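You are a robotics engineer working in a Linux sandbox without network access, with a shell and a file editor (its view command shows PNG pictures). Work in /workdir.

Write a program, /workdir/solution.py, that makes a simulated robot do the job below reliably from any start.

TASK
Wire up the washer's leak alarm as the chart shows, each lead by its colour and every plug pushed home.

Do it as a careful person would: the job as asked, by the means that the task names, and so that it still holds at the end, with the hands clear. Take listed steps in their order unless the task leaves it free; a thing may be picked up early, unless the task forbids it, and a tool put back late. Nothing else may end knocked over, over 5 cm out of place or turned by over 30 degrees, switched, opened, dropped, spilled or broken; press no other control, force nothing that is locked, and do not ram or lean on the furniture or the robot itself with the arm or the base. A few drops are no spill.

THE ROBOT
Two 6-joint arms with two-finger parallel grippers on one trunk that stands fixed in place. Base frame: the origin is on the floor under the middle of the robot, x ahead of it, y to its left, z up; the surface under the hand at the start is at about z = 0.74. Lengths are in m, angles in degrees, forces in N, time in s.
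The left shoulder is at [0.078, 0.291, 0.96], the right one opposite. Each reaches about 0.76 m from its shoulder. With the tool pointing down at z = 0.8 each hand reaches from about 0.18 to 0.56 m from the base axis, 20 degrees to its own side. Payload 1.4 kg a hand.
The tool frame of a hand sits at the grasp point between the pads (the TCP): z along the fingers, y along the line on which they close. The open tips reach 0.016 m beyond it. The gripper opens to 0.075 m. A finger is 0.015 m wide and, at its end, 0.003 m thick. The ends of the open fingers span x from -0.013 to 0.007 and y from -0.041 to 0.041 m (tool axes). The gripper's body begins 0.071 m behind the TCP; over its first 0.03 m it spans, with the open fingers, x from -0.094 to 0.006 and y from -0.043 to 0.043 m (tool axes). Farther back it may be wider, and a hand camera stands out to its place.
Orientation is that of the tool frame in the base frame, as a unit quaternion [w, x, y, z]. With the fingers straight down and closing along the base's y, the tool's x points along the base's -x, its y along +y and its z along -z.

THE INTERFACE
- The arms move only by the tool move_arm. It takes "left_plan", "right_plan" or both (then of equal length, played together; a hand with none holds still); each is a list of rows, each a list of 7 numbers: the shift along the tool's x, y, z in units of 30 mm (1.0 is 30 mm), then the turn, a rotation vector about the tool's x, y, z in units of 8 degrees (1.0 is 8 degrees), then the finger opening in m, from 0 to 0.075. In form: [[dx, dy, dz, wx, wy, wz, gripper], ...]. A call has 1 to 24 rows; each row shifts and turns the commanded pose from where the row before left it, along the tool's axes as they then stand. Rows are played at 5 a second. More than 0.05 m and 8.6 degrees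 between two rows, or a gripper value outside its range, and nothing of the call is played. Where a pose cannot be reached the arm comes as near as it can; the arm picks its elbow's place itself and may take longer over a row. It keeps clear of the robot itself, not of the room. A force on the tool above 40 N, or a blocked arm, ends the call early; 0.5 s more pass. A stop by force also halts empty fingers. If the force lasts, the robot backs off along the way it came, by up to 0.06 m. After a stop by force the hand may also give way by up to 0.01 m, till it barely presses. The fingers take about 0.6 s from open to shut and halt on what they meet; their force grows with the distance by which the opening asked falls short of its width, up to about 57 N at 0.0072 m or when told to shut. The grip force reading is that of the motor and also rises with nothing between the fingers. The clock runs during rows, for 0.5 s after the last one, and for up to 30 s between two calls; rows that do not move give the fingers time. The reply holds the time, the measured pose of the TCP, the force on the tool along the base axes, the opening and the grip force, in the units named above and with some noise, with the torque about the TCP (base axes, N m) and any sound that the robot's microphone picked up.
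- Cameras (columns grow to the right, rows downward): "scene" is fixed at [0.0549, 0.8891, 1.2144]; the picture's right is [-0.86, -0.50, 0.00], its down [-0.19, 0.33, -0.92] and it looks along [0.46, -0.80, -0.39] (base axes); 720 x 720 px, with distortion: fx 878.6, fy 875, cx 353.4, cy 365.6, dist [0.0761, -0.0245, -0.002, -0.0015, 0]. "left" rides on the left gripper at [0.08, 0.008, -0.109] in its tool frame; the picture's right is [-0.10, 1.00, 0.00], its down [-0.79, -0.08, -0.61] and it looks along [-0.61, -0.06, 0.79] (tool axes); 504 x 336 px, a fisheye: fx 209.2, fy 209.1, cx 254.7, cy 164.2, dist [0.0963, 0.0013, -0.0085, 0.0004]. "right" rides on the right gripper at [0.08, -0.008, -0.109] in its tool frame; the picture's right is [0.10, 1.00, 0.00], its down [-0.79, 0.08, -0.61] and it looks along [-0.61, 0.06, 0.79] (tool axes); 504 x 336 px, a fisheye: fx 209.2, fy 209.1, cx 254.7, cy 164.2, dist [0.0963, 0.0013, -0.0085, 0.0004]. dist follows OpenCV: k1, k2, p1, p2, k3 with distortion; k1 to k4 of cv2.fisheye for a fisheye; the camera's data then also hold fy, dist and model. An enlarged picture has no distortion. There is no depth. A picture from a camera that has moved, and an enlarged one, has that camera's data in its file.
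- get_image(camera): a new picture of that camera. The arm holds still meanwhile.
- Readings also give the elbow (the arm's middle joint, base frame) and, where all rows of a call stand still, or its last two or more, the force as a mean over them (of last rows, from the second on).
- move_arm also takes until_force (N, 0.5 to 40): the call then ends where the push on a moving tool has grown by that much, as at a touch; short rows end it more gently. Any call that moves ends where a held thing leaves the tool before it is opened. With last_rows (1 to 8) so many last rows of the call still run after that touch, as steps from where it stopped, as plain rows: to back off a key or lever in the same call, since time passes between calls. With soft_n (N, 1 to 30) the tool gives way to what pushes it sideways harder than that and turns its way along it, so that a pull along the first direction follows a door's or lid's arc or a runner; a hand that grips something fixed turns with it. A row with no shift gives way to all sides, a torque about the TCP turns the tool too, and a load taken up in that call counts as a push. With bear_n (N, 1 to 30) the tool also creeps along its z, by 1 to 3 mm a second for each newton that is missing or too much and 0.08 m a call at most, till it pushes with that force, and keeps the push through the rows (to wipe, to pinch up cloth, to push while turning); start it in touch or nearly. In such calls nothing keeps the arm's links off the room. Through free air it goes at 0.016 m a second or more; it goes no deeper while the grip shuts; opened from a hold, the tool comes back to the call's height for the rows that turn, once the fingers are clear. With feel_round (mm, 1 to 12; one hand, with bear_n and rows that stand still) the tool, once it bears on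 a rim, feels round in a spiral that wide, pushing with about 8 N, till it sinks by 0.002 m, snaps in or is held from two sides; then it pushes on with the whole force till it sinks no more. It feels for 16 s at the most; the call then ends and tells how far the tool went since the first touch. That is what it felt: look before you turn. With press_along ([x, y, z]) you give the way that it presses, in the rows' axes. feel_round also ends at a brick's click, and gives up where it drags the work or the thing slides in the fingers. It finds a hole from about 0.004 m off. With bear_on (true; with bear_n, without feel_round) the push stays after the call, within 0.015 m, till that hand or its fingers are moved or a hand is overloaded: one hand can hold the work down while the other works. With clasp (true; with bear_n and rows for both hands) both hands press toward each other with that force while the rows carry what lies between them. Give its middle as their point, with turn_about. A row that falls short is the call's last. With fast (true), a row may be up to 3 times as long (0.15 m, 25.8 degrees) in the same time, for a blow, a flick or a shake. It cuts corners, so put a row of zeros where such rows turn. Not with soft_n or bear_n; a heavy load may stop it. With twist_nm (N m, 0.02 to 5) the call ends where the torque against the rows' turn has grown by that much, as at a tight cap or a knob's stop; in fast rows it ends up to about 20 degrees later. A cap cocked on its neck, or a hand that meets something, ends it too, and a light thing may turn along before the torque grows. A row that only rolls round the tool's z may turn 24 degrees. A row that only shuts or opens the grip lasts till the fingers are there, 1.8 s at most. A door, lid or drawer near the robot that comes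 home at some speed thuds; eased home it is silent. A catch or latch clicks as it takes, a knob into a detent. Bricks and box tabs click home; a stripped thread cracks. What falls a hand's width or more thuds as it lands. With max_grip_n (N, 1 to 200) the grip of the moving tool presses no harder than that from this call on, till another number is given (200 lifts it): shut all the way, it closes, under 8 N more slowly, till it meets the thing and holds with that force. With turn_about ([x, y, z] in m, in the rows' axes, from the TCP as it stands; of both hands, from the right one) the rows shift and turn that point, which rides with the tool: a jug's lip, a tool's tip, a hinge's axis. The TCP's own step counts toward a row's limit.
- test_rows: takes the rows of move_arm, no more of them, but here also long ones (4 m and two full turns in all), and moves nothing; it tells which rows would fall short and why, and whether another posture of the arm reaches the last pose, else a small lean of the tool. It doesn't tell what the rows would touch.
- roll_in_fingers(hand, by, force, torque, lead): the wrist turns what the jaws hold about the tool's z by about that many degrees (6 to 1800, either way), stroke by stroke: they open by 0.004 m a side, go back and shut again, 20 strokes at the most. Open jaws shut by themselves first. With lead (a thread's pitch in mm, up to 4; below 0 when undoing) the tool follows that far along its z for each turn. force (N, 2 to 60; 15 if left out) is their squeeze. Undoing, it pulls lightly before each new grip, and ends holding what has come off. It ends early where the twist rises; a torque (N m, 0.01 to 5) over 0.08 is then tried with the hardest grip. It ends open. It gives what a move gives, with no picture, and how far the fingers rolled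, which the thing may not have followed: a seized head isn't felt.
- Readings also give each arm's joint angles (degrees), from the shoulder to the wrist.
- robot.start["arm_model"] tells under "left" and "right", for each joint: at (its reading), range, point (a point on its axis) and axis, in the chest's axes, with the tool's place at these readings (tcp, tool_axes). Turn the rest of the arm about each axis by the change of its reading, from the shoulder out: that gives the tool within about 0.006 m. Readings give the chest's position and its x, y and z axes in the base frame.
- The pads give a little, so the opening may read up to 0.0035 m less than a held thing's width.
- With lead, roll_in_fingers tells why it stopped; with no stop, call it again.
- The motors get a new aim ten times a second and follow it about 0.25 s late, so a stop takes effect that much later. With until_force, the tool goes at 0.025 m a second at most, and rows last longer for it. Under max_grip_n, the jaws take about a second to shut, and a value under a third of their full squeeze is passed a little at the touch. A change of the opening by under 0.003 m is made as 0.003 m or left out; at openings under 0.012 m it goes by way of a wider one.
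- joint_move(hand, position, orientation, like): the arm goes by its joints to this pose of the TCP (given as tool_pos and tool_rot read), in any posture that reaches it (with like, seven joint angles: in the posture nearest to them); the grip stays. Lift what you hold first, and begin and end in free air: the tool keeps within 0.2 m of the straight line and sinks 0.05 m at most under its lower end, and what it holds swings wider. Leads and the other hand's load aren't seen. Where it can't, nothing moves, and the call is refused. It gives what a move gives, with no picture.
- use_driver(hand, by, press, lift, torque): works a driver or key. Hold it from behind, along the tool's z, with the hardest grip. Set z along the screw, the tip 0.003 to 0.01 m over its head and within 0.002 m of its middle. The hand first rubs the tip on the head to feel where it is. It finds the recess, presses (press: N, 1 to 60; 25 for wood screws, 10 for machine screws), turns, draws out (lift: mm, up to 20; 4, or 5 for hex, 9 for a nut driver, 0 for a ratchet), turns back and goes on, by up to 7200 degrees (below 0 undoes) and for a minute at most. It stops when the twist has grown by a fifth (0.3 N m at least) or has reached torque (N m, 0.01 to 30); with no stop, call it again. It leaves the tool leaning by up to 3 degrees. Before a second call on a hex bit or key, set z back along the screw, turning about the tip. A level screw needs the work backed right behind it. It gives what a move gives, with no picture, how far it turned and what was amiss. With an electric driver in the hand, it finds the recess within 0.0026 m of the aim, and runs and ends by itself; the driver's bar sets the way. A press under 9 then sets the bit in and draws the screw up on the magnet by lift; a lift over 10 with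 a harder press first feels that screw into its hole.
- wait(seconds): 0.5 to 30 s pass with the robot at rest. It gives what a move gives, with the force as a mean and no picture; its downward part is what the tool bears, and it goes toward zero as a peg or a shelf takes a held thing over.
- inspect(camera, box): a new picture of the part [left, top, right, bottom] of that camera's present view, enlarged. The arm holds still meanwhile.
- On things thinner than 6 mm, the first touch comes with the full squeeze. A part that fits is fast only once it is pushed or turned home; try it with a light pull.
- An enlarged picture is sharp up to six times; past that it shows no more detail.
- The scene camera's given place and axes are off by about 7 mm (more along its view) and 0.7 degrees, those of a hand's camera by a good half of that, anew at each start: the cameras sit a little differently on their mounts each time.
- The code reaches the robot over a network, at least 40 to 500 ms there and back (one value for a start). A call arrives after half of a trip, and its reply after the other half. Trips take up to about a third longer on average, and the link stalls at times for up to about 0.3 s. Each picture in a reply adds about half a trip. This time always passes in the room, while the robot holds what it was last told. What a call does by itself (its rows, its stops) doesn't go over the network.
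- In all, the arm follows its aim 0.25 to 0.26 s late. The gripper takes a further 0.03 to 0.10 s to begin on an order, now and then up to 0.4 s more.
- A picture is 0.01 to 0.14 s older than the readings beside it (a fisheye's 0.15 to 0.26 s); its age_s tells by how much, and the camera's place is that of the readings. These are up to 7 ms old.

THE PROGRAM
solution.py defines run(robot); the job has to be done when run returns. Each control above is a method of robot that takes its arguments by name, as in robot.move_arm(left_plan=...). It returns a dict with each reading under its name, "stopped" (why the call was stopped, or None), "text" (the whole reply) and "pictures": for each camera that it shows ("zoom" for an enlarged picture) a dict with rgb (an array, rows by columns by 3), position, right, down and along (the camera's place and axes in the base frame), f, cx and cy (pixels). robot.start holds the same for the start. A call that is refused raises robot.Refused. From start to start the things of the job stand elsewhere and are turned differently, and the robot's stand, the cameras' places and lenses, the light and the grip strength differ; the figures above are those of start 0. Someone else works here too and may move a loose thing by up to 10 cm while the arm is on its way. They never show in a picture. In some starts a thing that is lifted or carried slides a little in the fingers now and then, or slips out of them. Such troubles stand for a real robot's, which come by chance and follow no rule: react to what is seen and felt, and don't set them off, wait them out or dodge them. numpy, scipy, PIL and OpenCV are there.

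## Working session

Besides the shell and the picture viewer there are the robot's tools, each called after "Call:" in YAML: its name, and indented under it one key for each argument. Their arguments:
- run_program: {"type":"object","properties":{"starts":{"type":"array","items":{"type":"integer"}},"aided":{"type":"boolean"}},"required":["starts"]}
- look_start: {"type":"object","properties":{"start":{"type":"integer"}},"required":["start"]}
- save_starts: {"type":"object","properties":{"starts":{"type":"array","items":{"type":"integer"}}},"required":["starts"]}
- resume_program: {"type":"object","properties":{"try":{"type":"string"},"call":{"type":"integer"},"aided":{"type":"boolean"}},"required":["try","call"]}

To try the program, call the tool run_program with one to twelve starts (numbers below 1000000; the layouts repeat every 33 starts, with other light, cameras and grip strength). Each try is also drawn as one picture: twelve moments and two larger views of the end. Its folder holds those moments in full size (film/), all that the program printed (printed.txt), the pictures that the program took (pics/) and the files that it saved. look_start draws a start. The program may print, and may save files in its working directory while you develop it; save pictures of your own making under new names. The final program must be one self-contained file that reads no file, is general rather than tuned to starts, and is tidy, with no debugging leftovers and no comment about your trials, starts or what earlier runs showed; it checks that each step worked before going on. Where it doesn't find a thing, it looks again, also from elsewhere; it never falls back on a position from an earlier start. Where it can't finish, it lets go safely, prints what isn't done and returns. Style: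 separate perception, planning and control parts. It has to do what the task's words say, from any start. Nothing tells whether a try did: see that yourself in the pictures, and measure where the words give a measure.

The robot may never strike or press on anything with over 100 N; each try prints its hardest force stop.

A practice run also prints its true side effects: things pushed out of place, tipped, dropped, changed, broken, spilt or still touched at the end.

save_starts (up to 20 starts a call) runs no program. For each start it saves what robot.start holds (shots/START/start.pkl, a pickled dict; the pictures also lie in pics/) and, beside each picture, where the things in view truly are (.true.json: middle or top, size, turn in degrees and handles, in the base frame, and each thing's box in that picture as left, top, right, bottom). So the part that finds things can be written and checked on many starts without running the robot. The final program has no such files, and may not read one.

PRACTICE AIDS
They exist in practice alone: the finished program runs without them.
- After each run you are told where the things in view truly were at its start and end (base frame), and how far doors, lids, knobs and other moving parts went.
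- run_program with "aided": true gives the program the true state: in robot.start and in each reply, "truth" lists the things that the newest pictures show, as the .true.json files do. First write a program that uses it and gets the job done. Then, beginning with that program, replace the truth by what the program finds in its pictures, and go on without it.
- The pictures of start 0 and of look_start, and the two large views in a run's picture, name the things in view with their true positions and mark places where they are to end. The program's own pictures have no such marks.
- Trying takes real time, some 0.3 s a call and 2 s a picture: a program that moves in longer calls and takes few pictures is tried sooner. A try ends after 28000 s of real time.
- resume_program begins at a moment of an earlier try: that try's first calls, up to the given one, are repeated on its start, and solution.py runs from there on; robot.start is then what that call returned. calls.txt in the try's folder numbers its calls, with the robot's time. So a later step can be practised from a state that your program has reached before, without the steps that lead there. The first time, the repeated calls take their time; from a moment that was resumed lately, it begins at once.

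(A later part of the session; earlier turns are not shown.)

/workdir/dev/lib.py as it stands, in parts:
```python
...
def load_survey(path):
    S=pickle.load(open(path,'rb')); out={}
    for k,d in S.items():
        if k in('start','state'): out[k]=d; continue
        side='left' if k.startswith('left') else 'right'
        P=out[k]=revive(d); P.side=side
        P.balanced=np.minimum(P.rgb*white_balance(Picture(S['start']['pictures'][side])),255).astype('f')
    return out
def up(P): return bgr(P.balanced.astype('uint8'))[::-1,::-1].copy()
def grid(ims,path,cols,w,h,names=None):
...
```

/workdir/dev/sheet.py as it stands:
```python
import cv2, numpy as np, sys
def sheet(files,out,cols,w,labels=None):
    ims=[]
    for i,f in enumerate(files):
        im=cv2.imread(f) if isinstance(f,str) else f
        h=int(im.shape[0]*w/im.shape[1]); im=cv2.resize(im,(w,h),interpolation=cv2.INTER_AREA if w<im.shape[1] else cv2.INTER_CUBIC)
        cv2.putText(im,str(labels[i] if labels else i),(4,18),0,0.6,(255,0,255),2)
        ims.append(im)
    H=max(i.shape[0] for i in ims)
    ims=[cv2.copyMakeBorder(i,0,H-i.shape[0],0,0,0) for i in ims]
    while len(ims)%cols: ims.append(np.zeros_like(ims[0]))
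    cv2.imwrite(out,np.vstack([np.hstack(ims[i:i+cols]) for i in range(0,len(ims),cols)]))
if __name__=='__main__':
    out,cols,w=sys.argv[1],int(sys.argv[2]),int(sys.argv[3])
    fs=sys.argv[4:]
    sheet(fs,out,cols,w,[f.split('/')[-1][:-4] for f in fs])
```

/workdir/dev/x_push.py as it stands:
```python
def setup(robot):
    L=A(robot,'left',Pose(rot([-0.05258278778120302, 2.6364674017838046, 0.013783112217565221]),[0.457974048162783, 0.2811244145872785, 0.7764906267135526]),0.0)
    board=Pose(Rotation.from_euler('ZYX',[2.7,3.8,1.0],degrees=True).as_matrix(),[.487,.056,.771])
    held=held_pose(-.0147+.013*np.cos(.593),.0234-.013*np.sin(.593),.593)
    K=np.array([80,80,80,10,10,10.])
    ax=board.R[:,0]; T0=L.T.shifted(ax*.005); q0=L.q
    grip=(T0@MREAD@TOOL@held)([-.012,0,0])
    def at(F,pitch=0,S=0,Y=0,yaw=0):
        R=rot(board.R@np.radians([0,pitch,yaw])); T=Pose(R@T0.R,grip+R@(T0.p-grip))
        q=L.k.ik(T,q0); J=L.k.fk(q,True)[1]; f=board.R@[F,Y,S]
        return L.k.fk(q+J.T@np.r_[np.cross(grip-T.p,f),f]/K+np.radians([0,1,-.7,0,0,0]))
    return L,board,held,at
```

```bash
cd /workdir && cat src/c_face.py src/d_plug.py
```

```text
# ======================================================================================
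# Perception: the board's front
# ======================================================================================

FACE_SCALE = 4.0  # pixels per mm in straightened views of the front


def draw_letter(letter, width, height):
    """A bold sans-serif capital that fills a box of this many pixels."""
    thin = np.zeros((400, 400), np.uint8)
    cv2.putText(thin, letter, (40, 330), cv2.FONT_HERSHEY_SIMPLEX, 11, 255, 1)
    x, y, w, h = cv2.boundingRect(thin)
    rows, columns = np.nonzero(thin)
    pen = int(height * 0.19) | 1
    bold = np.zeros((height, width), np.uint8)
    bold[((rows - y) / (h - 1) * (height - pen) + pen // 2).round().astype(int),
         ((columns - x) / max(w - 1, 1) * max(width - pen, 0) + min(pen, width) // 2).round().astype(int)] = 1
    return cv2.dilate(bold, np.ones((pen, pen), np.uint8))


def face_marks():
    """The letters and holes of the front: name, place (y, z in mm) and a small grey template."""
    fine, marks = 6, []
    scale = FACE_SCALE * fine

    def shrink(image):
        return cv2.GaussianBlur(cv2.resize(image.astype(np.float32), None, fx=1 / fine, fy=1 / fine,
                                           interpolation=cv2.INTER_AREA), (0, 0), 0.7)

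    def canvas(half_width, half_height):
        return np.zeros([(2 * int(half * FACE_SCALE) + 1) * fine for half in (half_height, half_width)])

    for name, socket in SOCKETS.items():
        for letter, (offset, width) in zip(socket.label, socket.letters):
            if letter == "I":
                continue
            ink = canvas(width / 2 + 0.5, socket.text_height / 2 + 1.2)
            w, h = 2 * round(width * scale / 2), 2 * round(socket.text_height * scale / 2)
            top, left = (ink.shape[0] - h) // 2, (ink.shape[1] - w) // 2
            ink[top:top + h, left:left + w] = draw_letter(letter, w, h)
            marks.append((letter, (socket.y - offset, socket.text_z), shrink(ink * (socket.ink - socket.face))))
        hole = canvas(socket.bore + 1.8, socket.bore + 1.8)
        radius = np.hypot(*(np.indices(hole.shape) - (len(hole) - 1) / 2)) / scale
        grey = np.where(radius < socket.bore, 55, np.where(radius < socket.bore + 0.65, 165, socket.face))
        marks.append((name, (socket.y, 0.0), shrink(grey)))
    return marks


MARKS = face_marks()
MARK_PLACES = np.array([(0.0, *place) for _, place, _ in MARKS]) * MM


def peak_offset(before, at, after):
    return float(np.clip(0.5 * (before - after) / min(before - 2 * at + after, -1e-6), -1, 1))


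def match_marks(picture, board, window, peaks, least):
    """Looks for each mark within window mm of where the board's pose (in the camera) puts it.

    Returns the marks' numbers and the places on the front (y, z in mm) where they were seen.
    """
    grey = cv2.cvtColor(picture.rgb, cv2.COLOR_RGB2GRAY).astype(np.float32)
    numbers, places = [], []
    shown = picture.inside(picture.pixels(board(MARK_PLACES)), 4 if peaks == 1 else -40)
    for number in np.flatnonzero(shown):
        _, (y, z), template = MARKS[number]
        reach = int(window * FACE_SCALE)
        rows, columns = (np.arange(-(n // 2 + reach), n // 2 + reach + 1) / FACE_SCALE for n in template.shape)
        grid = np.stack(np.broadcast_arrays(0.0, y - columns[None], z - rows[:, None]), -1) * MM
        score = cv2.matchTemplate(sample(grey, picture.pixels(board(grid))), template, cv2.TM_CCOEFF_NORMED)
        for _ in range(peaks):
            _, best, _, (u, v) = cv2.minMaxLoc(score)
            if best < least:
                break
            if 0 < u < 2 * reach and 0 < v < 2 * reach:
                numbers.append(number)
                places.append((y - (u - reach + peak_offset(*score[v, u - 1:u + 2])) / FACE_SCALE,
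                               z - (v - reach + peak_offset(*score[v - 1:v + 2, u])) / FACE_SCALE))
            cv2.circle(score, (u, v), int(3 * FACE_SCALE), 0.0, -1)
    return np.array(numbers, int), np.array(places).reshape(-1, 2)


def agreeing(numbers, places):
    """Which matches fit one small shift, turn and change of scale of the whole front."""
    model = MARK_PLACES[numbers, 1:] @ [1, 1j] / MM
    seen = places @ [1, 1j]
    i, j = np.nonzero((model[:, None] - model[None]).real > 12)
    gain = (seen[i] - seen[j]) / (model[i] - model[j])
    fair = (np.abs(np.abs(gain) - 1) < 0.17) & (np.abs(np.angle(gain)) < 0.14)
    if not fair.any():
        return np.zeros(len(numbers), bool)
    i, gain = i[fair][:4000], gain[fair][:4000]
    miss = np.abs(gain[:, None] * (model[None] - model[i, None]) + seen[i, None] - seen[None])
    return miss[np.argmax(np.clip(1 - (miss / 2.0) ** 2, 0, 1).sum(1))] < 2.0


FaceFit = namedtuple("FaceFit", "board information marks error")


def locate_face(pictures, board, window=25.0, turn_doubt=0.06):
    """The board's pose in the camera, from pictures taken at one place and a guess of it.

    The information matrix is for a turn about the board's origin and a shift, in the camera's axes.
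    Returns None where too little of the front is recognised.
    """
    guess = board
    for step, reach in enumerate((window, 2.5, 1.2)):
        points, seen, owners, names = [], [], [], []
        for picture in pictures[:1] if step == 0 else pictures:
            numbers, places = match_marks(picture, board, reach, *((3, 0.62) if step == 0 else (1, 0.76)))
            if step == 0 and len(numbers):
                keep = agreeing(numbers, places)
                numbers, places = numbers[keep], places[keep]
            points.append(MARK_PLACES[numbers])
            seen.append(picture.pixels(board(np.c_[np.zeros(len(places)), places] * MM)))
            owners.append(picture)
            names += [MARKS[n][0] for n in numbers]
        if len(names) < 5:
            return None
        noise = 1.0 if step == 0 else 0.25
        weights = np.repeat([2.0 if name in SOCKETS else 1.0 for name in names], 2) / noise

        def misses(change, start=board):
            pose = start.nudged(change)
            return np.concatenate([(o.pixels(pose(p)) - s).ravel() / (0.6 + o.focal[0] / 1500)
                                   for o, p, s in zip(owners, points, seen)]) * weights

        def cost(change, start=board):
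            miss = misses(change)
            return np.r_[miss / (1 + (miss / 1.5) ** 2) ** 0.25, start.nudged(change).minus(guess)[:3] / turn_doubt]

        fit = least_squares(cost, np.zeros(6), x_scale=[0.01] * 3 + [0.001] * 3, method="lm")
        good = (np.abs(misses(fit.x)).reshape(-1, 2) < 4).all(1)
        board = board.nudged(fit.x)
    if good.sum() < 6 or good.mean() < 0.6:
        return None
    slopes = fit.jac[:-3][np.repeat(good, 2)]
    return FaceFit(board, slopes.T @ slopes, [name for name, ok in zip(names, good) if ok],
                   float(np.sqrt(np.mean(misses(fit.x)[np.repeat(good, 2)] ** 2))))


# ======================================================================================
# Perception: colours, plugs and fingers
# ======================================================================================

TABLE_COLOUR = np.array([205.0, 190.0, 155.0])
HUES = {"blue": (220, 30, 0.30), "green": (128, 38, 0.28), "red": (2, 13, 0.50), "yellow": (47, 9, 0.58),
        "orange": (24, 9, 0.68)}  # middle and spread of the hue, least saturation


def ramp(value, middle, width):
    return np.clip(0.5 + (value - middle) / width, 0, 1)


def likeness(rgb, colour):
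    """How much (0 to 1) white-balanced pixels look like a lead of this colour."""
    hue, saturation, value = np.moveaxis(cv2.cvtColor(rgb.astype(np.float32) / 255, cv2.COLOR_RGB2HSV), -1, 0)
    if colour == "black":
        return ramp(-value, -0.36, 0.14) * ramp(-saturation * value, -0.15, 0.06)
    middle, spread, least = HUES[colour]
    off = np.abs((hue - middle + 180) % 360 - 180)
    return ramp(-off, -spread, 6) * ramp(saturation, least, 0.16) * ramp(value, 0.28 if colour == "yellow" else 0.1, 0.1)


def white_balance(picture):
    """Gains for red, green and blue that give the table its usual colour in a picture from above it."""
    below = picture.pose.p[:2] + np.random.default_rng(0).uniform([0.03, -0.2], [0.2, 0.2], (3000, 2))
    uv = picture.pixels(picture.pose.inv(np.c_[below, np.full(len(below), TABLE_Z)]))
    colours = sample(picture.rgb, uv[picture.inside(uv)][None])[0].astype(float)
    brightness = colours.sum(1)
    return TABLE_COLOUR / np.median(colours[brightness > 0.7 * np.percentile(brightness, 80)], 0)


def find_edges(picture, colour, uv, normals, reach):
    """Along each outward normal, how far off (pixels) the colour's region ends, and whether it does."""
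    step, side = 0.5, 8
    along = np.arange(-reach - side * step, reach + side * step + 0.01, step)
    tangents = normals[:, ::-1] * [1, -1]
    line = uv[:, None] + along[None, :, None] * normals[:, None]
    rgb = np.mean([sample(picture.balanced, line + k * tangents[:, None]) for k in (-1, 0, 1)], 0)
    total = np.cumsum(np.pad(likeness(rgb, colour), ((0, 0), (1, 0))), 1)
    at = np.arange(side, len(along) - side)
    drop = ((total[:, at] - total[:, at - side]) - (total[:, at + side + 1] - total[:, at + 1])) / side
    rough = at[np.argmax(drop - 0.15 * np.abs(along[at]) / reach, 1)]
    slope = np.linalg.norm(np.gradient(cv2.GaussianBlur(rgb, (7, 1), 1.2), axis=1), axis=2)
    near = rough[:, None] + np.arange(-4, 5)
    strength = np.take_along_axis(slope, near, 1)
    strength = np.maximum(strength - 0.6 * strength.max(1, keepdims=True), 0) + 1e-9
    offsets = (strength * along[near]).sum(1) / strength.sum(1)
    return offsets, (drop.max(1) > 0.45) & picture.inside(uv, 5)


def rim(picture, plug, profile):
    """The outline of a turned part: points in the plug's frame, their outward normals, and its polygon."""
    angles = np.linspace(0, 2 * np.pi, 60, endpoint=False)
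    points = np.array([(s, r * np.cos(a), r * np.sin(a)) for s, r in profile for a in angles]) * MM
    uv = picture.pixels(plug(points)).astype(np.float32)
    order = cv2.convexHull(uv, returnPoints=False)[:, 0]
    order = np.r_[order, order[0]]
    length = np.r_[0, np.cumsum(np.linalg.norm(np.diff(uv[order], axis=0), axis=1))]

    def resample(values, where):
        return np.column_stack([np.interp(where % length[-1], length, column) for column in values[order].T])

    where = np.linspace(0, length[-1], 100 if profile is PLUG_PROFILE else 40, endpoint=False)
    normals = unit((resample(uv, where + 1) - resample(uv, where - 1))[:, ::-1] * [1, -1])
    normals *= np.sign(((resample(uv, where) - uv.mean(0)) * normals).sum(1, keepdims=True))
    return resample(points, where), normals, uv[order]


def plug_outline(picture, plug):
    """Where a plug in this pose (in the camera) would stand out from its background."""
    def clear_of(polygon, points):
        return np.array([cv2.pointPolygonTest(polygon, tuple(p), True) < -2 for p in picture.pixels(plug(points))])

    body, body_normals, body_polygon = rim(picture, plug, PLUG_PROFILE)
    relief, relief_normals, _ = rim(picture, plug, RELIEF_PROFILE)
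    tail = rim(picture, plug, [RELIEF_PROFILE[0], (-36.0, 3.3), (-60.0, 5.0)])[2]
    keep_body = clear_of(tail, body)
    keep_relief = clear_of(body_polygon, relief) & (relief[:, 0] > -35.5 * MM)
    return np.r_[body[keep_body], relief[keep_relief]], np.r_[body_normals[keep_body], relief_normals[keep_relief]]


PlugFit = namedtuple("PlugFit", "pose front rear seen")


def fit_plug(picture, colour, guess, prior, visible=None, reaches=(4.0, 2.0, 1.0, 0.6)):
    """Fits the plug's outline to the picture; prior gives further residuals for a pose.

    Tells also which share of the front end, of the rear end and of the whole outline was matched.
    """
    plug = guess
    for reach in reaches:
        points, normals = plug_outline(picture, plug)
        if visible is not None:
            keep = visible(plug(points))
            points, normals = points[keep], normals[keep]
        if len(points) < 12:
            return PlugFit(plug, 0.0, 0.0, 0.0)
        per_mm = picture.focal[0] * MM / plug.p[2]
        uv = picture.pixels(plug(points))
        offsets, found = find_edges(picture, colour, uv, normals, max(reach * per_mm, 2.0))
        target = uv + offsets[:, None] * normals
        noise = max(0.2 * per_mm, 0.7) * max(reach, 1.0)

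        def moved(change, start=plug):
            return Pose(start.R @ rot([0, *change[:2]]), start.p + change[2:])

        def misses(change):
            return ((picture.pixels(moved(change)(points)) - target) * normals).sum(1) / noise

        def cost(change):
            miss = misses(change)[found]
            return np.r_[0.5 * miss / np.sqrt(1 + (miss / 2) ** 2), prior(moved(change)), change / 0.3]

        change = least_squares(cost, np.zeros(5), x_scale=[0.02] * 2 + [0.001] * 3, method="lm").x
        good = found & (np.abs(misses(change)) < 2.2)
        plug = moved(change)
    front, rear = points[:, 0] > -1.5 * MM, (points[:, 0] < -24 * MM) & (points[:, 0] > -26.1 * MM)
    return PlugFit(plug, *(float(good[part].sum() / max(part.sum(), 1)) for part in (front, rear)), float(good.mean()))


def fit_fingers(picture, tool, opening):
    """The tool's true pose in the camera, from the outline of the open fingers; None if it is not plain."""
    corners = np.array(FINGER_EDGE)
    edge = np.vstack([np.linspace(a, b, n)[1:-1] for a, b, n in zip(corners, corners[1:], (22, 12))])
    outward = np.gradient(edge, axis=0)[:, ::-1] * [-1, 1]
    edge, outward = np.r_[edge, [(1.6, 16.0)] * 3], np.r_[unit(outward), [(0.0, 1.0)] * 3]
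    points = np.array([(FINGER_BACK, s * (opening / MM / 2 + y), z) for s in (1, -1) for y, z in edge]) * MM
    outward = np.array([(0.0, s * y, z) for s in (1, -1) for y, z in outward]) * MM
    for reach in (10.0, 5.0, 2.5, 1.0, 0.7):
        uv = picture.pixels(tool(points))
        along = unit(picture.pixels(tool(points + np.cross(outward, [1, 0, 0]))) - uv)
        normals = along[:, ::-1] * [1, -1]
        normals *= np.sign(((picture.pixels(tool(points + outward)) - uv) * normals).sum(1, keepdims=True))
        per_mm = picture.focal[0] * MM / tool.p[2]
        offsets, found = find_edges(picture, "black", uv, normals, reach * per_mm)

        def misses(shift, start=tool):
            return (((picture.pixels(start(points) + shift) - uv) * normals).sum(1) - offsets) / per_mm

        shift = least_squares(lambda s: np.r_[misses(s)[found] / (0.15 * reach), s / 0.02], np.zeros(3),
                              loss="cauchy", x_scale=MM).x
        good = found & (np.abs(misses(shift)) < 0.4)
        tool = tool.shifted(shift)
    return tool if good.reshape(2, -1).mean(1).min() > 0.6 else None


def between_fingers(picture, tool, points):
    """Which points (camera frame) of a held plug are seen free of the fingers."""
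    eye, spots = tool.inv.p, tool.inv(points)
    back = eye + (spots - eye) * ((FINGER_BACK * MM - eye[0]) / (spots[:, :1] - eye[0]))
    gap = (BODY_RADIUS - 1.2) * MM
    covered = (spots[:, 0] < FINGER_BACK * MM) & (back[:, 2] < 17 * MM) & (np.abs(back[:, 1]) > gap)
    return ~covered & (np.abs(spots[:, 1]) < gap)


def held_pose(x, z, pitch):
    """A plug between the pads: its body's middle at x, z (tool frame), its pin at this angle from -x towards z."""
    axis = np.array([-np.cos(pitch), 0.0, np.sin(pitch)])
    return Pose(np.column_stack([axis, [0, 1, 0], np.cross(axis, [0, 1, 0])]),
                np.array([x, 0.0, z]) + axis * BODY_LENGTH / 2 * MM)


def fit_held(picture, colour, tool, guess, spread=1.0):
    """The pose (tool frame) of a plug in the shut fingers, from its two ends.

    The fingers shade it, so the ends are found as sharp changes of colour of the right shape.
    """
    smooth = cv2.GaussianBlur(np.sqrt(picture.balanced / 255) * 255, (0, 0), 1.0)
    slopes = [cv2.Sobel(smooth, cv2.CV_32F, dx, 1 - dx) / 8 for dx in (1, 0)]
    own = cv2.GaussianBlur(np.maximum(likeness(picture.balanced, colour), 0.7 * likeness(picture.balanced, "black")),
                           (0, 0), 1.5)
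    middle = guess([-BODY_LENGTH / 2 * MM, 0, 0])
    start = np.array([middle[0], middle[2], np.arctan2(guess.R[2, 0], -guess.R[0, 0])])
    sight = unit(middle - tool.inv.p)[[0, 2]]
    per_mm = picture.focal[0] * MM / tool(middle)[2]

    def pose_of(v):
        across, deeper, turn, sideways = v
        x, z = start[:2] + deeper * sight + across * np.array([-sight[1], sight[0]])
        return held_pose(x, z, start[2] + turn).shifted([0, sideways, 0])

    def outline(v):
        plug = tool @ pose_of(v)
        points, normals = plug_outline(picture, plug)
        ends = (points[:, 0] > -0.8 * MM) | ((points[:, 0] < -24.5 * MM) & (points[:, 0] > -26.1 * MM))
        keep = ends & between_fingers(picture, tool, plug(points))
        return points[keep], normals[keep], picture.pixels(plug(points[keep]))

    def edginess(uv, normals):
        slope = sum(sample(s, uv) * normals[..., k, None] for k, s in enumerate(slopes))
        drop = sample(own, uv - 3 * normals) - sample(own, uv + 3 * normals)
        return np.sqrt(np.minimum(np.linalg.norm(slope, axis=2), 25) / 25) * np.clip(0.55 + 0.7 * drop, 0.1, 1)

    best, best_score = None, -1.0
    shifts = np.arange(-7 * spread, 7 * spread + 0.01, 0.25) * MM
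    for turn in np.radians(np.arange(-15 * spread, 15 * spread + 0.01, 1.0)):
        points, normals, uv = outline((0, 0, turn, 0))
        front = points[:, 0] > -10 * MM
        if min(front.sum(), (~front).sum()) < 3:
            continue
        motion = (picture.pixels((tool @ pose_of((MM, 0, turn, 0)))(points)) - uv) / MM
        value = edginess(uv + shifts[:, None, None] * motion, normals[None])
        score = value[:, front].mean(1) + value[:, ~front].mean(1) - (shifts / 0.03) ** 2 - (turn / 1.2) ** 2
        if score.max() > best_score:
            best, best_score = np.array([shifts[score.argmax()], 0, turn, 0]), score.max()
    if best is None:
        return PlugFit(guess, 0.0, 0.0, 0.0)
    for reach in (0.7, 0.5, 0.4):
        points, normals, uv = outline(best)
        along = np.linspace(-reach, reach, 21) * per_mm
        value = edginess(uv[None] + along[:, None, None] * normals[None], normals[None])
        found = value.max(0) > 0.2
        sharp = np.linalg.norm(sum(sample(s, uv[None] + along[:, None, None] * normals[None]) * normals[:, k, None]
                                   for k, s in enumerate(slopes)), axis=2) * (value > 0.6 * value.max(0))
        sharp = np.maximum(sharp - 0.75 * sharp.max(0), 0) + 1e-9
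        target = uv + ((sharp * along[:, None]).sum(0) / sharp.sum(0))[:, None] * normals

        def misses(v):
            return ((picture.pixels((tool @ pose_of(v))(points)) - target) * normals).sum(1) / per_mm

        def cost(v):
            miss = misses(v)[found] / 0.2
            return np.r_[0.5 * miss / np.sqrt(1 + (miss / 2) ** 2), v / [0.01, 0.001 * spread, 0.3, 0.0004]]

        best = least_squares(cost, best, x_scale=[MM, MM, 0.02, MM], method="lm").x
    good, front = found & (np.abs(misses(best)) < 0.3), points[:, 0] > -10 * MM
    return PlugFit(pose_of(best), *(float(good[part].sum() / max(part.sum(), 1)) for part in (front, ~front)),
                   float(best_score / 2))


def spot_siren(picture):
    """Roughly where the orange siren stands (base frame), or None."""
    xs, ys = np.arange(0.3, 0.8, 0.004), np.arange(-0.55, 0.35, 0.004)
    grid = np.stack(np.broadcast_arrays(xs[:, None], ys[None], TABLE_Z + 0.055), -1)
    uv = picture.pixels(picture.pose.inv(grid))
    orange = cv2.GaussianBlur(likeness(sample(picture.balanced, uv), "orange") * picture.inside(uv), (0, 0), 5)
    _, best, _, (column, row) = cv2.minMaxLoc(orange)
    return grid[row, column] if best > 0.25 else None
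```

```bash
cd /workdir && cat src/e_kin.py src/g_arm.py
```

```text
# ======================================================================================
# Planning: kinematics
# ======================================================================================

JOINTS = [0, 1, 3, 4, 5, 6]


class Chain:
    """The six joints of an arm as the motors report them (base frame, radians)."""

    def __init__(self, start, side):
        model = start["arm_model"][side]
        chest = Pose(np.transpose(start["chest axes"]), start["chest position"])
        self.at = np.radians(np.array(model["at"])[JOINTS])
        self.limits = np.radians(np.array(model["range"])[JOINTS])
        self.points = chest(np.array(model["point"])[JOINTS])
        self.axes = unit(np.array(model["axis"])[JOINTS] @ chest.R.T)
        self.tool = Pose(Rotation.from_matrix(chest.R @ np.transpose(model["tool_axes"])).as_matrix(),
                         chest(model["tcp"]))
        self.shoulder = self.points[0]

    def links(self, q):
        pose, axes, points = Pose(), [], []
        for axis, point, angle in zip(self.axes, self.points, q - self.at):
            axes.append(pose.R @ axis)
            points.append(pose(point))
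            turn = rot(axis * angle)
            pose = pose @ Pose(turn, point - turn @ point)
        return pose @ self.tool, np.array(axes), np.array(points)

    def pose(self, q):
        return self.links(q)[0]

    def slopes(self, q, point=None):
        """The tool's pose, and its turn and a point's shift for each joint."""
        pose, axes, points = self.links(q)
        return pose, np.r_[axes.T, np.cross(axes, (pose.p if point is None else point) - points).T]

    def guess(self, pose):
        """Joint angles of the right posture for a pose."""
        away = pose.p - self.shoulder
        azimuth, yaw = np.arctan2(away[1], away[0]), np.arctan2(-pose.R[0, 1], pose.R[1, 1])
        return np.array([-azimuth, 0.6, 1.7, 0.5, np.pi / 2, np.clip(wrap(yaw - azimuth), -2.0, 2.0)])

    def solve(self, pose, near=None, margin=0.05):
        """Joint angles for a pose, at least margin from their limits; None where there are none."""
        q = self.guess(pose) if near is None else near
        for _ in range(40):
            now, slopes = self.slopes(q)
            miss = pose.minus(now)
            if np.abs(miss).max() < 1e-5:
                return q if self.allows(q, margin) else None
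            step = np.linalg.solve(slopes.T @ slopes + 1e-7 * np.eye(6), slopes.T @ miss)
            q = np.clip(q + step * min(1.0, 0.4 / np.abs(step).max()), *(self.limits + [-0.02, 0.02]).T)
        return None

    def allows(self, q, margin):
        return bool(((q > self.limits[:, 0] + margin) & (q < self.limits[:, 1] - margin)).all())


class Hand:
    """Where an arm's fingers and camera truly are for given joint readings."""

    DOUBT = np.r_[np.radians([1.5] * 6), np.radians([1.5] * 3), [3 * MM] * 3]

    def __init__(self, start, side):
        self.side, self.chain = side, Chain(start, side)
        self.mount = self.chain.tool.inv @ Picture(start["pictures"][side]).read
        self.fingers = self.mount.inv @ Pose(p=FINGER_SHIFT * MM)  # in the camera
        self.errors = np.zeros(12)  # of the joint readings, and of the gripper on the wrist

    def offset(self, errors):
        return Pose(p=FINGER_SHIFT * MM).nudged(errors[6:])

    def pose(self, q, errors=None):
        errors = self.errors if errors is None else errors
        return self.chain.pose(q + errors[:6]) @ self.offset(errors)

    def camera(self, q, errors=None):
        return self.pose(q, errors) @ self.fingers.inv

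    def solve(self, pose, near=None, margin=0.05):
        """Joint readings at which the fingers have this pose, or None."""
        q = self.chain.solve(pose @ self.offset(self.errors).inv, None if near is None else near + self.errors[:6], 0)
        return q - self.errors[:6] if q is not None and self.chain.allows(q - self.errors[:6], margin) else None

    def route(self, q_from, q_to, step):
        """Joint readings along a straight line of the fingers, in steps of at most this length."""
        a, b = self.pose(q_from), self.pose(q_to)
        count = int(np.ceil(max(np.linalg.norm(b.p - a.p) / step, np.abs(q_to - q_from).max() / (3.5 * step), 1)))
        path = []
        for share in np.arange(1, count) / count:
            q = q_from + share * (q_to - q_from)
            straight = self.solve(Pose(self.pose(q).R, a.p + share * (b.p - a.p)), q, 0.02)
            path.append(q if straight is None else straight)
        return path + [q_to]


class Calibration:
    """Estimates the board's place and both hands' errors together, from sightings of the board's front."""

    SLOP = np.r_[np.radians([0.5] * 3), [1.5 * MM] * 3]

    def __init__(self, hands, place):
        self.hands = hands
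        self.state = np.r_[place[:2], TABLE_Z + SOCKET_HEIGHT * MM, 0.0, np.zeros(12 * len(hands))]
        self.spread = np.diag(np.r_[0.05, 0.05, 2 * MM, 0.3, np.tile(Hand.DOUBT, len(hands))] ** 2)

    @property
    def board(self):
        return self.board_of(self.state)

    @staticmethod
    def board_of(state):
        return Pose(rot(UP * state[3]), state[:3])

    def expected(self, hand, q, state):
        errors = state[4:].reshape(-1, 12)[self.hands.index(hand)]
        return hand.camera(q, errors).inv @ self.board_of(state)

    def update(self, hand, q, fit):
        """Takes in a sighting and returns the board's best pose in that camera; None if it is implausible."""
        noise = np.linalg.inv(fit.information + np.diag([1.0] * 3 + [10.0] * 3)) * 4
        state = self.state
        for _ in range(2):
            expected = self.expected(hand, q, state)
            slopes = np.column_stack([self.expected(hand, q, state + step).minus(expected) / 1e-5
                                      for step in np.eye(len(state)) * 1e-5])
            lever = np.eye(6)
            lever[3:, :3] = np.cross(np.eye(3), expected.p - hand.fingers.p).T
            total = slopes @ self.spread @ slopes.T + lever @ np.diag(self.SLOP**2) @ lever.T + noise
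            surprise = fit.board.minus(expected) + slopes @ (state - self.state)
            weighed = np.linalg.solve(total, surprise)
            state = self.state + self.spread @ slopes.T @ weighed
        if surprise @ weighed > 150:
            return None
        self.state = state
        self.spread = self.spread - self.spread @ slopes.T @ np.linalg.solve(total, slopes @ self.spread)
        for each, errors in zip(self.hands, state[4:].reshape(-1, 12)):
            each.errors = errors
        return fit.board.nudged(-noise @ weighed)


# ======================================================================================
# Control
# ======================================================================================

ROW_SHIFT, ROW_TURN, MOST_ROWS = 0.03, np.radians(8), 24
WIDE_OPEN = 0.075
STIFFNESS = np.array([80.0, 80.0, 80.0, 10.0, 10.0, 10.0])  # N m per radian
FRICTION = np.radians([0.17, 0.75, 0.4, 0.5, 0.4, 0.35])  # how far a joint trails its command


class Setback(Exception):
    """A step did not work out; the job goes on from a new look."""


class Arm:
    """Moves one arm in terms of its joint readings and takes its pictures."""

    def __init__(self, robot, side):
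        self.robot, self.side = robot, side
        self.hand = Hand(robot.start, side)
        self.chain = self.hand.chain
        self.note(robot.start)
        self.aim, self.opening = self.q, WIDE_OPEN
        self.sag, self.friction = np.zeros(6), FRICTION.copy()
        self.lens = Picture(robot.start["pictures"][side])
        self.gain = white_balance(self.lens)

    @property
    def pose(self):
        return self.hand.pose(self.q)

    def note(self, reply):
        q = np.radians(np.array(reply[self.side + "_joint angles"])[JOINTS])
        pose, slopes = self.chain.slopes(q)
        self.q = q + np.linalg.pinv(slopes[3:]) @ (np.array(reply[self.side + "_tool_pos"]) - pose.p)
        self.width = reply[self.side + "_gripper_width"]

    def rows(self, path):
        """The rows that lead the command through these joint angles, with the angles reached by each."""
        rows, q, pose = [], self.aim, self.chain.pose(self.aim)
        for goal in path:
            whole = self.chain.pose(goal).minus(pose)
            count = int(max(np.linalg.norm(whole[3:]) / 0.046, np.linalg.norm(whole[:3]) / ROW_TURN)) + 1
            for q_next in np.linspace(q, goal, count + 1)[1:]:
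                following = self.chain.pose(q_next)
                step = pose.inv @ following
                rows.append((np.r_[step.p / ROW_SHIFT, rotvec(step.R) / ROW_TURN, self.opening].tolist(), q_next))
                q, pose = q_next, following
        return rows

    def follow(self, path):
        """Plays the commands and returns what was heard. Raises Setback if the robot stops the move."""
        rows, heard = self.rows(path), ""
        for first in range(0, len(rows), MOST_ROWS):
            part = rows[first:first + MOST_ROWS]
            reply = self.robot.move_arm(**{self.side + "_plan": [row for row, _ in part]})
            self.note(reply)
            self.aim = part[-1][1]
            heard += " ".join(line for line in reply["text"].splitlines() if line.startswith("heard"))
            if reply["stopped"]:
                self.restart("now the measured one" in reply["stopped"])
                raise Setback(reply["stopped"] + " " + heard)
        return heard

    def restart(self, known):
        """Makes the command equal to where the arm is."""
        self.aim = self.q
        if not known:
            pose, like = self.chain.pose(self.q), np.insert(np.degrees(self.q), 2, 0.0)
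            self.note(self.robot.joint_move(hand=self.side, position=pose.p.tolist(), like=like.tolist(),
                                            orientation=np.roll(Rotation.from_matrix(pose.R).as_quat(), 1).tolist()))

    def lead(self, q_from, q_to):
        """How far the command has to run ahead for the joints to come from one place to the other."""
        change = q_to - q_from
        return np.where(np.abs(change) > np.radians(0.07), self.sag + self.friction * np.sign(change),
                        np.clip(self.aim - self.q, self.sag - self.friction, self.sag + self.friction))

    def move(self, goals, step=0.035, rest=0, free=True):
        """Goes in straight lines through these joint readings; free says that nothing is touched at the end."""
        path = [self.q]
        for goal in goals:
            path += self.hand.route(path[-1], goal, step)
        commands = [b + self.lead(a, b) for a, b in zip(path, path[1:])]
        before, way = self.q, np.sign(path[-1] - path[-2])
        self.follow(commands + commands[-1:] * rest)
        lag = self.aim - self.q
        if free and np.abs(lag - self.sag).max() > np.radians(6):
            self.restart(False)
            raise Setback(f"the {self.side} arm did not get where it was sent")
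        if free:
            moved = np.abs(self.q - before) > np.radians(0.25)
            surprise = np.where(moved, lag - self.sag - self.friction * way, 0.0)
            self.friction = np.clip(self.friction + 0.1 * surprise * way, 0.4 * FRICTION, 2.5 * FRICTION)
            self.sag = np.clip(self.sag + 0.5 * surprise, lag - 1.3 * self.friction, lag + 1.3 * self.friction)

    def joints(self, pose):
        q = self.hand.solve(pose, self.q, 0.02)
        if q is None:
            q = self.hand.solve(pose, None, 0.02)
        if q is None:
            raise Setback(f"a place is out of the {self.side} arm's reach")
        return q

    def reach(self, *poses, **options):
        self.move([self.joints(pose) for pose in poses], **options)

    def settle(self, pose, tolerance, tries=4, step=0.012):
        """Corrects until the fingers are within tolerance (along the base axes) of the pose."""
        for _ in range(tries):
            if (np.abs(self.pose.p - pose.p) < tolerance).all():
                break
            self.reach(pose, step=step, rest=1)

    def grip(self, opening):
        self.opening = opening
        self.follow([self.aim] * 2)

    def look(self, points=None, margin=4):
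        """An enlarged picture that shows these points (base frame) as far as possible, or else the whole view."""
        height, width = self.lens.rgb.shape[:2]
        box = [0, 0, width, height]
        if points is not None:
            uv = self.lens.pixels(self.hand.camera(self.q).inv(points))
            low, high = np.clip([uv.min(0) - margin, uv.max(0) + margin], 0, [width, height])
            half = np.minimum(np.maximum((high - low) / 2, max(42, 0.2 * (high - low).max())), [width / 2, height / 2])
            middle = np.clip((low + high) / 2, half, [width, height] - half)
            box = [int(v) for v in np.r_[middle - half, middle + half]]
        picture = Picture(self.robot.inspect(camera=self.side, box=box)["pictures"]["zoom"])
        picture.q = self.chain.solve(picture.read @ self.hand.mount.inv, self.q, -1.0)
        picture.pose = self.hand.camera(picture.q)
        picture.balanced = np.minimum(picture.rgb * self.gain, 255).astype(np.float32)
        picture.fingers, picture.opening = self.hand.fingers, self.width
        return picture
```

```bash
cd /workdir && cat dev/lib.py dev/x_survey.py; wc dev/x_push.py dev/x_exp.py
```

```text
import glob,pickle,sys,time
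exec(''.join(open(f).read() for f in sorted(glob.glob('/workdir/src/*.py'))))
np.set_printoptions(precision=4, suppress=True, linewidth=170)
sys.path.insert(0,'/workdir/dev')
from sheet import sheet
def bgr(im): return cv2.cvtColor(np.ascontiguousarray(im),cv2.COLOR_RGB2BGR)
def ypr(R): return Rotation.from_matrix(R).as_euler('ZYX',degrees=True).round(2)
def draw_plug(P,plug,im=None,col=(0,255,255),k=2):
    im=cv2.resize(bgr(P.rgb),None,fx=k,fy=k,interpolation=cv2.INTER_CUBIC) if im is None else im
    pts,_=plug_outline(P,plug)
    for u in P.pixels(plug(pts)): cv2.circle(im,tuple(((u+.5)*k*16-8).round().astype(int)),16,col,-1,cv2.LINE_AA,4)
    u=P.pixels(plug([.014,0,0])); cv2.drawMarker(im,tuple(((u+.5)*k).astype(int)),(255,0,255),cv2.MARKER_CROSS,10)
    return im
def revive(d):
    P=Picture.__new__(Picture); P.__dict__.update(d)
    for k in ('read','pose','fingers'): setattr(P,k,Pose(*d[k]))
    return P
def load_survey(path):
    S=pickle.load(open(path,'rb')); out={}
    for k,d in S.items():
        if k in('start','state'): out[k]=d; continue
        side='left' if k.startswith('left') else 'right'
        P=out[k]=revive(d); P.side=side
        P.balanced=np.minimum(P.rgb*white_balance(Picture(S['start']['pictures'][side])),255).astype('f')
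    return out
def up(P): return bgr(P.balanced.astype('uint8'))[::-1,::-1].copy()
def grid(ims,path,cols,w,h,names=None):
    rows=(len(ims)+cols-1)//cols; out=np.full((rows*h,cols*w,3),60,'uint8')
    for i,im in enumerate(ims):
        s=min(w/im.shape[1],h/im.shape[0]); im=cv2.resize(im,(int(im.shape[1]*s),int(im.shape[0]*s)),interpolation=cv2.INTER_AREA if s<1 else cv2.INTER_CUBIC)
        if im.ndim==2: im=cv2.cvtColor(im,cv2.COLOR_GRAY2BGR)
        y,x=i//cols*h,i%cols*w; out[y:y+im.shape[0],x:x+im.shape[1]]=im
        if names: cv2.putText(out,str(names[i]),(x+3,y+14),0,.5,(255,0,255),2)
    cv2.imwrite(path,out)
import pickle
np.set_printoptions(precision=4, suppress=True, linewidth=170)
def ypr(R): return Rotation.from_matrix(R).as_euler('ZYX',degrees=True).round(2)
def view_pose(hand,point,distance,elevation,yaw):
    R=tool_axes(yaw,np.radians(77)-elevation)
    eye=point-distance*(np.cos(elevation)*heading(yaw)-np.sin(elevation)*UP)
    return Pose(R,eye-R@hand.fingers.inv.p)
def run(robot):
    out={'start':robot.start}
    def keep(n,P): out[n]={k:v for k,v in P.__dict__.items() if k not in('balanced','read','pose','fingers')}|{k:(getattr(P,k).R,getattr(P,k).p) for k in('read','pose','fingers')}; return P
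    L,R=arms=[Arm(robot,'left'),Arm(robot,'right')]
    D=np.radians
    for a,s in ((L,1),(R,-1)):
        a.park=Pose(tool_axes(0,D(35)),[.27,s*.42,1.0])
        a.reach(Pose(tool_axes(0,D(0)),[.27,s*.42,.95]),rest=1)
        P=keep(a.side+'fingers',a.look(a.pose(np.array([[6,-50,-25],[6,50,-25],[6,-45,30],[6,45,30]])*MM),10))
        f=fit_fingers(P,a.hand.fingers,a.width); print('fingers',None if f is None else ((f.p-a.hand.fingers.p)/MM).round(1))
        if f is not None: a.hand.fingers=f
        a.reach(a.park,rest=1)
    keep('leftover',L.look())
    P=keep('rightover',R.look())
    siren=spot_siren(P); print('siren',siren)
    cal=Calibration([L.hand,R.hand],siren+[-.02,.1435,0])
    for a,ys in ((R,(-.16,.0)),(L,(.15,.0))):
        for y in ys:
            B=cal.board; yaw=cal.state[3]
            a.reach(view_pose(a.hand,B([0,y,.01]),.27,D(35),yaw+(0 if y else D(15)*(1 if a is R else -1))),rest=1)
            P=keep(f'{a.side}face{y}',a.look(B(np.array([[0,y+.11,.06],[0,y-.11,.06],[0,y+.11,-.04],[0,y-.11,-.04]]))))
            for dy in (0,.15,-.15):
                f=locate_face([P],P.pose.inv@B@Pose(rot([0,0,dy]),[0,y,0])@Pose(p=[0,-y,0]),window=30,turn_doubt=.12)
                if f: break
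            if f is None: print('no face'); continue
            r=cal.update(a.hand,P.q,f); b=a.hand.camera(P.q)@f.board
            print(a.side,y,dy,len(f.marks),round(f.error,2),r is not None,cal.state[:4],b.p,ypr(b.R))
        s=1 if a is L else -1
        for k,(x,y,e) in enumerate(((.34,.13,70),(.34,.42,70),(.62,.42,52))):
            p=np.array([x,s*y,TABLE_Z])
            while a.hand.solve(view_pose(a.hand,p,.38,D(e),0)) is None and e>30: e-=4
            print(e,end=' '); a.reach(view_pose(a.hand,p,.38,D(e),0),rest=1)
            keep(f'{a.side}table{k}',a.look(p+np.array([[i*.15,j*.2,0] for i in(-1,1) for j in (-1,1)])))
        a.reach(a.park)
    out['state']=cal.state; print(np.degrees(cal.state[4:].reshape(2,12)[:,:9]).round(1),(cal.state[4:].reshape(2,12)[:,9:]/MM).round(1))
    pickle.dump(out,open('survey.pkl','wb'))
  12   25  786 dev/x_push.py
  80  241 4476 dev/x_exp.py
  92  266 5262 total
```

```bash
cd /workdir && cat dev/x_exp.py dev/x_push.py; cat dev/t10.py; ls runs; cat shots/0/*scene.true.json 2>/dev/null | head -c 3000; ls shots/0 shots/0/pics
```

```text
import pickle
np.set_printoptions(precision=4, suppress=True, linewidth=170)
def ypr(R): return Rotation.from_matrix(R).as_euler('ZYX',degrees=True).round(2)
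def qR(q): return Rotation.from_quat([*q[1:],q[0]]).as_matrix()
ST=pickle.load(open('/workdir/shots/0/start.pkl','rb'))
LOG={}
def keep(name,o):
    LOG[name]=o; pickle.dump(LOG,open('log.pkl','wb')); return o
class Kin:
    IDX=[0,1,3,4,5,6]
    def __init__(s,start,side):
        m=start['arm_model'][side]; C=np.array(start['chest axes']).T; c=np.array(start['chest position'])
        s.q0=np.radians(np.array(m['at'])[s.IDX]); s.lim=np.radians(np.array(m['range'])[s.IDX])
        s.pt=np.array(m['point'])[s.IDX]@C.T+c; s.ax=unit(np.array(m['axis'])[s.IDX]@C.T)
        s.T0=Pose(Rotation.from_matrix(C@np.array(m['tool_axes']).T).as_matrix(),C@np.array(m['tcp'])+c)
    def fk(s,q,jac=False):
        T=Pose(); A=[];P=[]
        for a,p,d in zip(s.ax,s.pt,q-s.q0):
            A.append(T.R@a); P.append(T(p)); Rj=rot(a*d); T=T@Pose(Rj,p-Rj@p)
        T=T@s.T0
        if not jac: return T
        A=np.array(A); return T,np.vstack([A.T,np.cross(A,T.p-np.array(P)).T])
    def ik(s,T,q):
        for _ in range(30):
            P,J=s.fk(q,True); e=T.minus(P); q=q+np.linalg.solve(J,e*min(1,.2/max(np.linalg.norm(e),1e-9)))
            if np.linalg.norm(e)<1e-6: break
        return q
class A:
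    half=140
    def __init__(s,robot,side,cmd=None,g=.075):
        s.r,s.side,s.g=robot,side,g; s.k=Kin(ST,side); s.upd(robot.start); s.cmd=cmd or s.T
    def upd(s,o):
        s.o=o; s.T=Pose(qR(o[s.side+'_tool_rot']),o[s.side+'_tool_pos']); s.q=np.radians(np.array(o[s.side+'_joint angles'])[Kin.IDX]); s.F=np.array(o[s.side+'_wrist_force'])
    def play(s,path,quiet=False,**kw):
        rows=[]
        for P in path:
            d=s.cmd.inv@P; rows.append([float(v) for v in (*(d.p/.03),*(np.degrees(rotvec(d.R))/8),s.g)]); s.cmd=P
        for i in range(0,len(rows),24):
            o=s.r.move_arm(**{s.side+'_plan':rows[i:i+24]},**kw); s.upd(o)
            if o['stopped']: break
        if not quiet:
            J=s.k.fk(s.q,True)[1]; e=s.T.minus(s.cmd)
            print(f"t={o['clock']:.1f}",s.T.p,ypr(s.T.R@tool_axes(0,0).T).round(1),'err',round(np.linalg.norm(e[3:])*1000),round(np.degrees(np.linalg.norm(e[:3]))),'dq',np.degrees(s.q-s.k.ik(s.cmd,s.q)).round(1),'F',s.F,'tau',(J.T@np.r_[o[s.side+'_moment'],s.F]).round(2),'w',o[s.side+'_gripper_width'],o['stopped'] or '',[l for l in o['text'].split('\n') if not l.startswith(('left','right','chest','clock')) and l!=o['stopped']] or '')
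        return o
    def line(s,P,step=.03,n=None):
        d=P.minus(s.cmd); n=n or max(1,int(np.ceil(max(np.linalg.norm(d[3:])/step,np.degrees(np.linalg.norm(d[:3]))/7))))
        return [s.cmd.nudged(d*(k+1)/n) for k in range(n)]
    def go(s,P,step=.03,n=None,still=0,**kw): return s.play(s.line(P,step,n)+[P]*still,**kw)
def zoom(robot,cam,uv,half,name=None):
    W,H=(720,720) if cam=='scene' else (504,336)
    u=min(max(uv[0],half),W-half); v=min(max(uv[1],half),H-half)
    o=robot.inspect(camera=cam,box=[int(u-half),int(v-half),int(u+half),int(v+half)])
    if name: keep(name,o)
    P=Picture(o['pictures']['zoom']); P.balanced=P.rgb.astype('f'); P.o=o; return P
MREAD=Pose(rot([-0.49641, -0.54702, 1.60155]),[0.08015, 0.00768, -0.10859])
TOOL=MREAD.shifted([-.0001,.0079,.0074]).inv
def balance(P,table=None):
    P.balanced=P.rgb.astype('f'); return P
def look(robot,L,board,held,sock,name=None,colour='blue',zoomheld=False):
    """board in read frame guess -> (board in read frame, held)"""
    cam=L.T@MREAD
    P=zoom(robot,L.side,(254,168),L.half,name)
    f=locate_face([P],P.read.inv@board,window=15)
    Q=zoom(robot,L.side,(254,135),42,name and name+'h') if zoomheld else P
    h=fit_held(Q,colour,TOOL,held)
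    if f is None: print('noface'); return board,held
    b=P.read@f.board
    plug=f.board.inv@TOOL@h.pose
    tip=plug([PIN_LENGTH[colour]*MM,0,0])/MM-[0,SOCKETS[sock].y,0]
    print('  tip',tip.round(2),'ypr',ypr(plug.R),'held',(h.pose.p/MM).round(1),ypr(h.pose.R)[1],)
    L.cam=P.read; L.plug=plug; L.tip=tip
    return b,h.pose
def aim(L,board,held,sock,standoff,colour='blue',turn=True):
    """read tool pose that puts the tip at standoff"""
    want=board@Pose(p=[-(standoff+PIN_LENGTH[colour])*MM,SOCKETS[sock].y*MM,0])
    rel=MREAD@TOOL@held
    now=L.T@rel
    ax=np.cross(now.R[:,0],want.R[:,0])
    R=rot(ax)@now.R if turn else now.R
    return Pose(R,want.p)@rel.inv
def setup(robot):
    L=A(robot,'left',Pose(rot([-0.05258278778120302, 2.6364674017838046, 0.013783112217565221]),[0.457974048162783, 0.2811244145872785, 0.7764906267135526]),0.0)
    board=Pose(Rotation.from_euler('ZYX',[2.7,3.8,1.0],degrees=True).as_matrix(),[.487,.056,.771])
    held=held_pose(-.0147+.013*np.cos(.593),.0234-.013*np.sin(.593),.593)
    K=np.array([80,80,80,10,10,10.])
    ax=board.R[:,0]; T0=L.T.shifted(ax*.005); q0=L.q
    grip=(T0@MREAD@TOOL@held)([-.012,0,0])
    def at(F,pitch=0,S=0,Y=0,yaw=0):
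        R=rot(board.R@np.radians([0,pitch,yaw])); T=Pose(R@T0.R,grip+R@(T0.p-grip))
        q=L.k.ik(T,q0); J=L.k.fk(q,True)[1]; f=board.R@[F,Y,S]
        return L.k.fk(q+J.T@np.r_[np.cross(grip-T.p,f),f]/K+np.radians([0,1,-.7,0,0,0]))
    return L,board,held,at
from lib import *
S=load_survey('runs/021_start0/survey.pkl'); st=S['state']
def boxes(P,B,solids,im,k):
    for lo,hi in solids:
        c=np.array([[(lo,hi)[i][0],(lo,hi)[j][1],(lo,hi)[l][2]] for i in(0,1) for j in(0,1) for l in(0,1)])*MM
        uv=P.pixels(B(c))*k
        for a in range(8):
            for b in range(a):
                if bin(a^b).count('1')==1: cv2.line(im,tuple(uv[a].astype(int)),tuple(uv[b].astype(int)),(255,0,255),1,cv2.LINE_AA)
ims=[]
B0=Calibration.board_of(st)
for k in ('rightface-0.16','leftface0.15','lefttable2','righttable2'):
    P=S[k]; f=locate_face([P],P.pose.inv@B0,window=20); B=f.board if f else P.pose.inv@B0
    im=cv2.resize(bgr(P.rgb),None,fx=1.5,fy=1.5,interpolation=cv2.INTER_CUBIC); boxes(P,B,BOARD_SOLIDS,im,1.5); ims.append(im[::-1,::-1])
P=Picture(S['start']['pictures']['scene'])
f=locate_face([P],P.pose.inv@B0,window=20); print(f is not None)
B=f.board if f else P.pose.inv@B0
im=bgr(P.rgb); boxes(P,B,BOARD_SOLIDS,im,1); ims.append(im[280:600,170:540])
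C=Pose(rot([0,0,np.radians(6)]),[.721,.144,.74]); im=bgr(P.rgb); boxes(P,P.pose.inv@C,[[(-96.5,-210,0),(96.5,210,265)]],im,1); ims.append(im[150:560,0:410])
grid(ims,'view/a.png',3,660,660)
002_start1
004_start0
005_start0
006_start0
007_start0
008_start0
009_start0
010_start0
011_start0
012_start0
013_start0
014_start0
015_start0
016_start0
017_start0
018_start0
019_start0
020_start0
021_start0
021_start1
021_start2
021_start3
shots/0:
pics
start.pkl

shots/0/pics:
000_left.json
000_left.png
000_left.true.json
000_right.json
000_right.png
000_right.true.json
000_scene.json
000_scene.png
000_scene.true.json
```

View /workdir/start0/pics/000_scene.png

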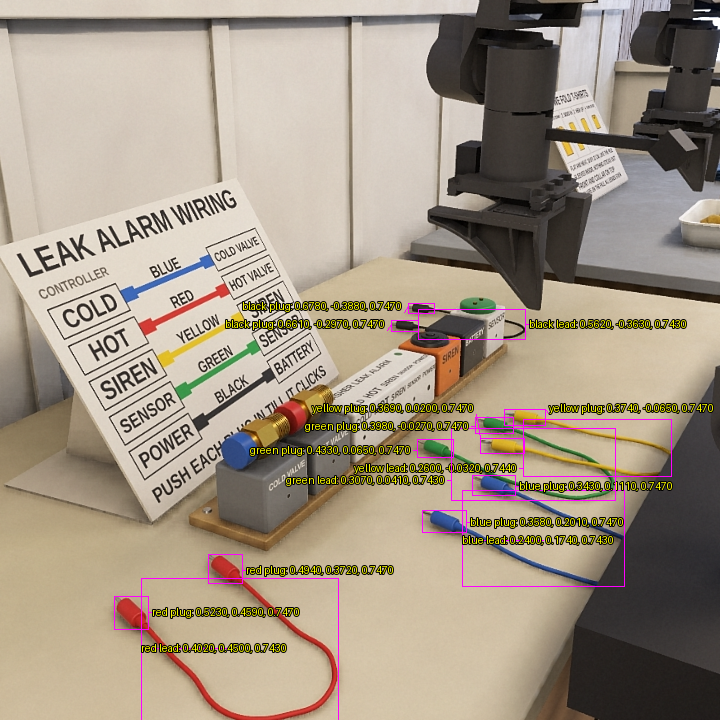

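```bash
cd /workdir && python - <<'E'
import json
print(json.dumps(json.load(open('shots/0/pics/000_scene.true.json')))[:1500])
E
cat > dev/t11.py <<'E'
from lib import *
ims=[];names=[]
for s in (1,):
    S=load_survey(f'runs/021_start{s}/survey.pkl')
    for k,P in S.items():
        if k in('start','state'): continue
        ims.append(up(P)); names.append(k)
grid(ims,'view/a.png',4,440,400,names)
E
python dev/t11.py; ls view; cat runs/021_start1/printed.txt; cat runs/021_start1/calls.txt | tail -5
```

```text
{"time_s": 0.0, "things": [{"name": "blue lead", "centre": [0.24, 0.174, 0.743], "corners": [[0.185, 0.213, 0.742], [0.173, 0.154, 0.741], [0.32, 0.115, 0.747], [0.335, 0.205, 0.747]], "top_z": 0.747, "box": [462, 490, 624, 586]}, {"name": "blue plug", "centre": [0.358, 0.201, 0.747], "size": [0.014, 0.014, 0.05], "yaw": -99.0, "tilt": 90, "foot_top_z": [0.74, 0.754], "box": [422, 510, 466, 532]}, {"name": "blue plug", "centre": [0.343, 0.111, 0.747], "size": [0.014, 0.014, 0.05], "yaw": -99.0, "tilt": 90, "foot_top_z": [0.74, 0.754], "box": [472, 475, 515, 495]}, {"name": "red lead", "centre": [0.402, 0.45, 0.743], "corners": [[0.363, 0.5, 0.742], [0.337, 0.436, 0.742], [0.472, 0.379, 0.747], [0.501, 0.467, 0.747]], "top_z": 0.747, "box": [141, 578, 338, 723]}, {"name": "red plug", "centre": [0.523, 0.459, 0.747], "size": [0.014, 0.014, 0.05], "yaw": -108.0, "tilt": 90, "foot_top_z": [0.74, 0.754], "box": [114, 596, 148, 629]}, {"name": "red plug", "centre": [0.494, 0.372, 0.747], "size": [0.014, 0.014, 0.05], "yaw": -108.0, "tilt": 90, "foot_top_z": [0.74, 0.754], "box": [208, 554, 242, 583]}, {"name": "yellow lead", "centre": [0.26, -0.032, 0.744], "corners": [[0.346, 0.017, 0.747], [0.201, -0.003, 0.745], [0.2, -0.065, 0.742], [0.351, -0.068, 0.747]], "top_z":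 0.747, "box": [523, 419, 671, 476]}, {"name": "yellow plug", "centre": [0.369, 0.02, 0.747], "size": [0.014, 0.014, 0.05], "yaw": -83.0, "tilt": 90, "foot_top_z": [0.739, 0.755], "box": [480, 438, 524, 453]}, {"name
a.png
b.png
mosaic.png
sc0.png
sc1.png
sc2.png
fingers [-1.6 -7.1  7.1]
fingers [ 1.5 -3.7 -0.7]
siren [ 0.516 -0.058  0.795]
right -0.16 0 26 0.74 True [0.4875 0.0546 0.7783 0.004 ] [0.487  0.0548 0.7784] [0.23 0.26 0.07]
right 0.0 0 30 0.72 True [0.4899 0.0546 0.7783 0.0065] [0.4897 0.0548 0.7787] [0.48 0.18 0.34]
70 70 52 left 0.15 0 27 0.72 True [0.4854 0.0574 0.7786 0.0206] [0.4853 0.0576 0.7785] [1.27 0.11 0.07]
left 0.0 0 29 0.82 True [0.4866 0.0562 0.7786 0.02  ] [0.4863 0.0558 0.7786] [ 0.99  0.39 -0.18]
70 70 52 [[-0.   0.5 -0.  -0.7 -0.1 -0.2  0.7 -0.9  0.1]
 [ 0.5  0.6 -0.1 -0.8  1.4 -0.7  0.2 -1.7 -0.7]] [[ 0.2  0.5  0.7]
 [-0.1 -0.3  1. ]]
26 40.2 s move_arm
27 40.4 s inspect
28 42.7 s move_arm
29 42.9 s inspect
30 45.3 s move_arm
```

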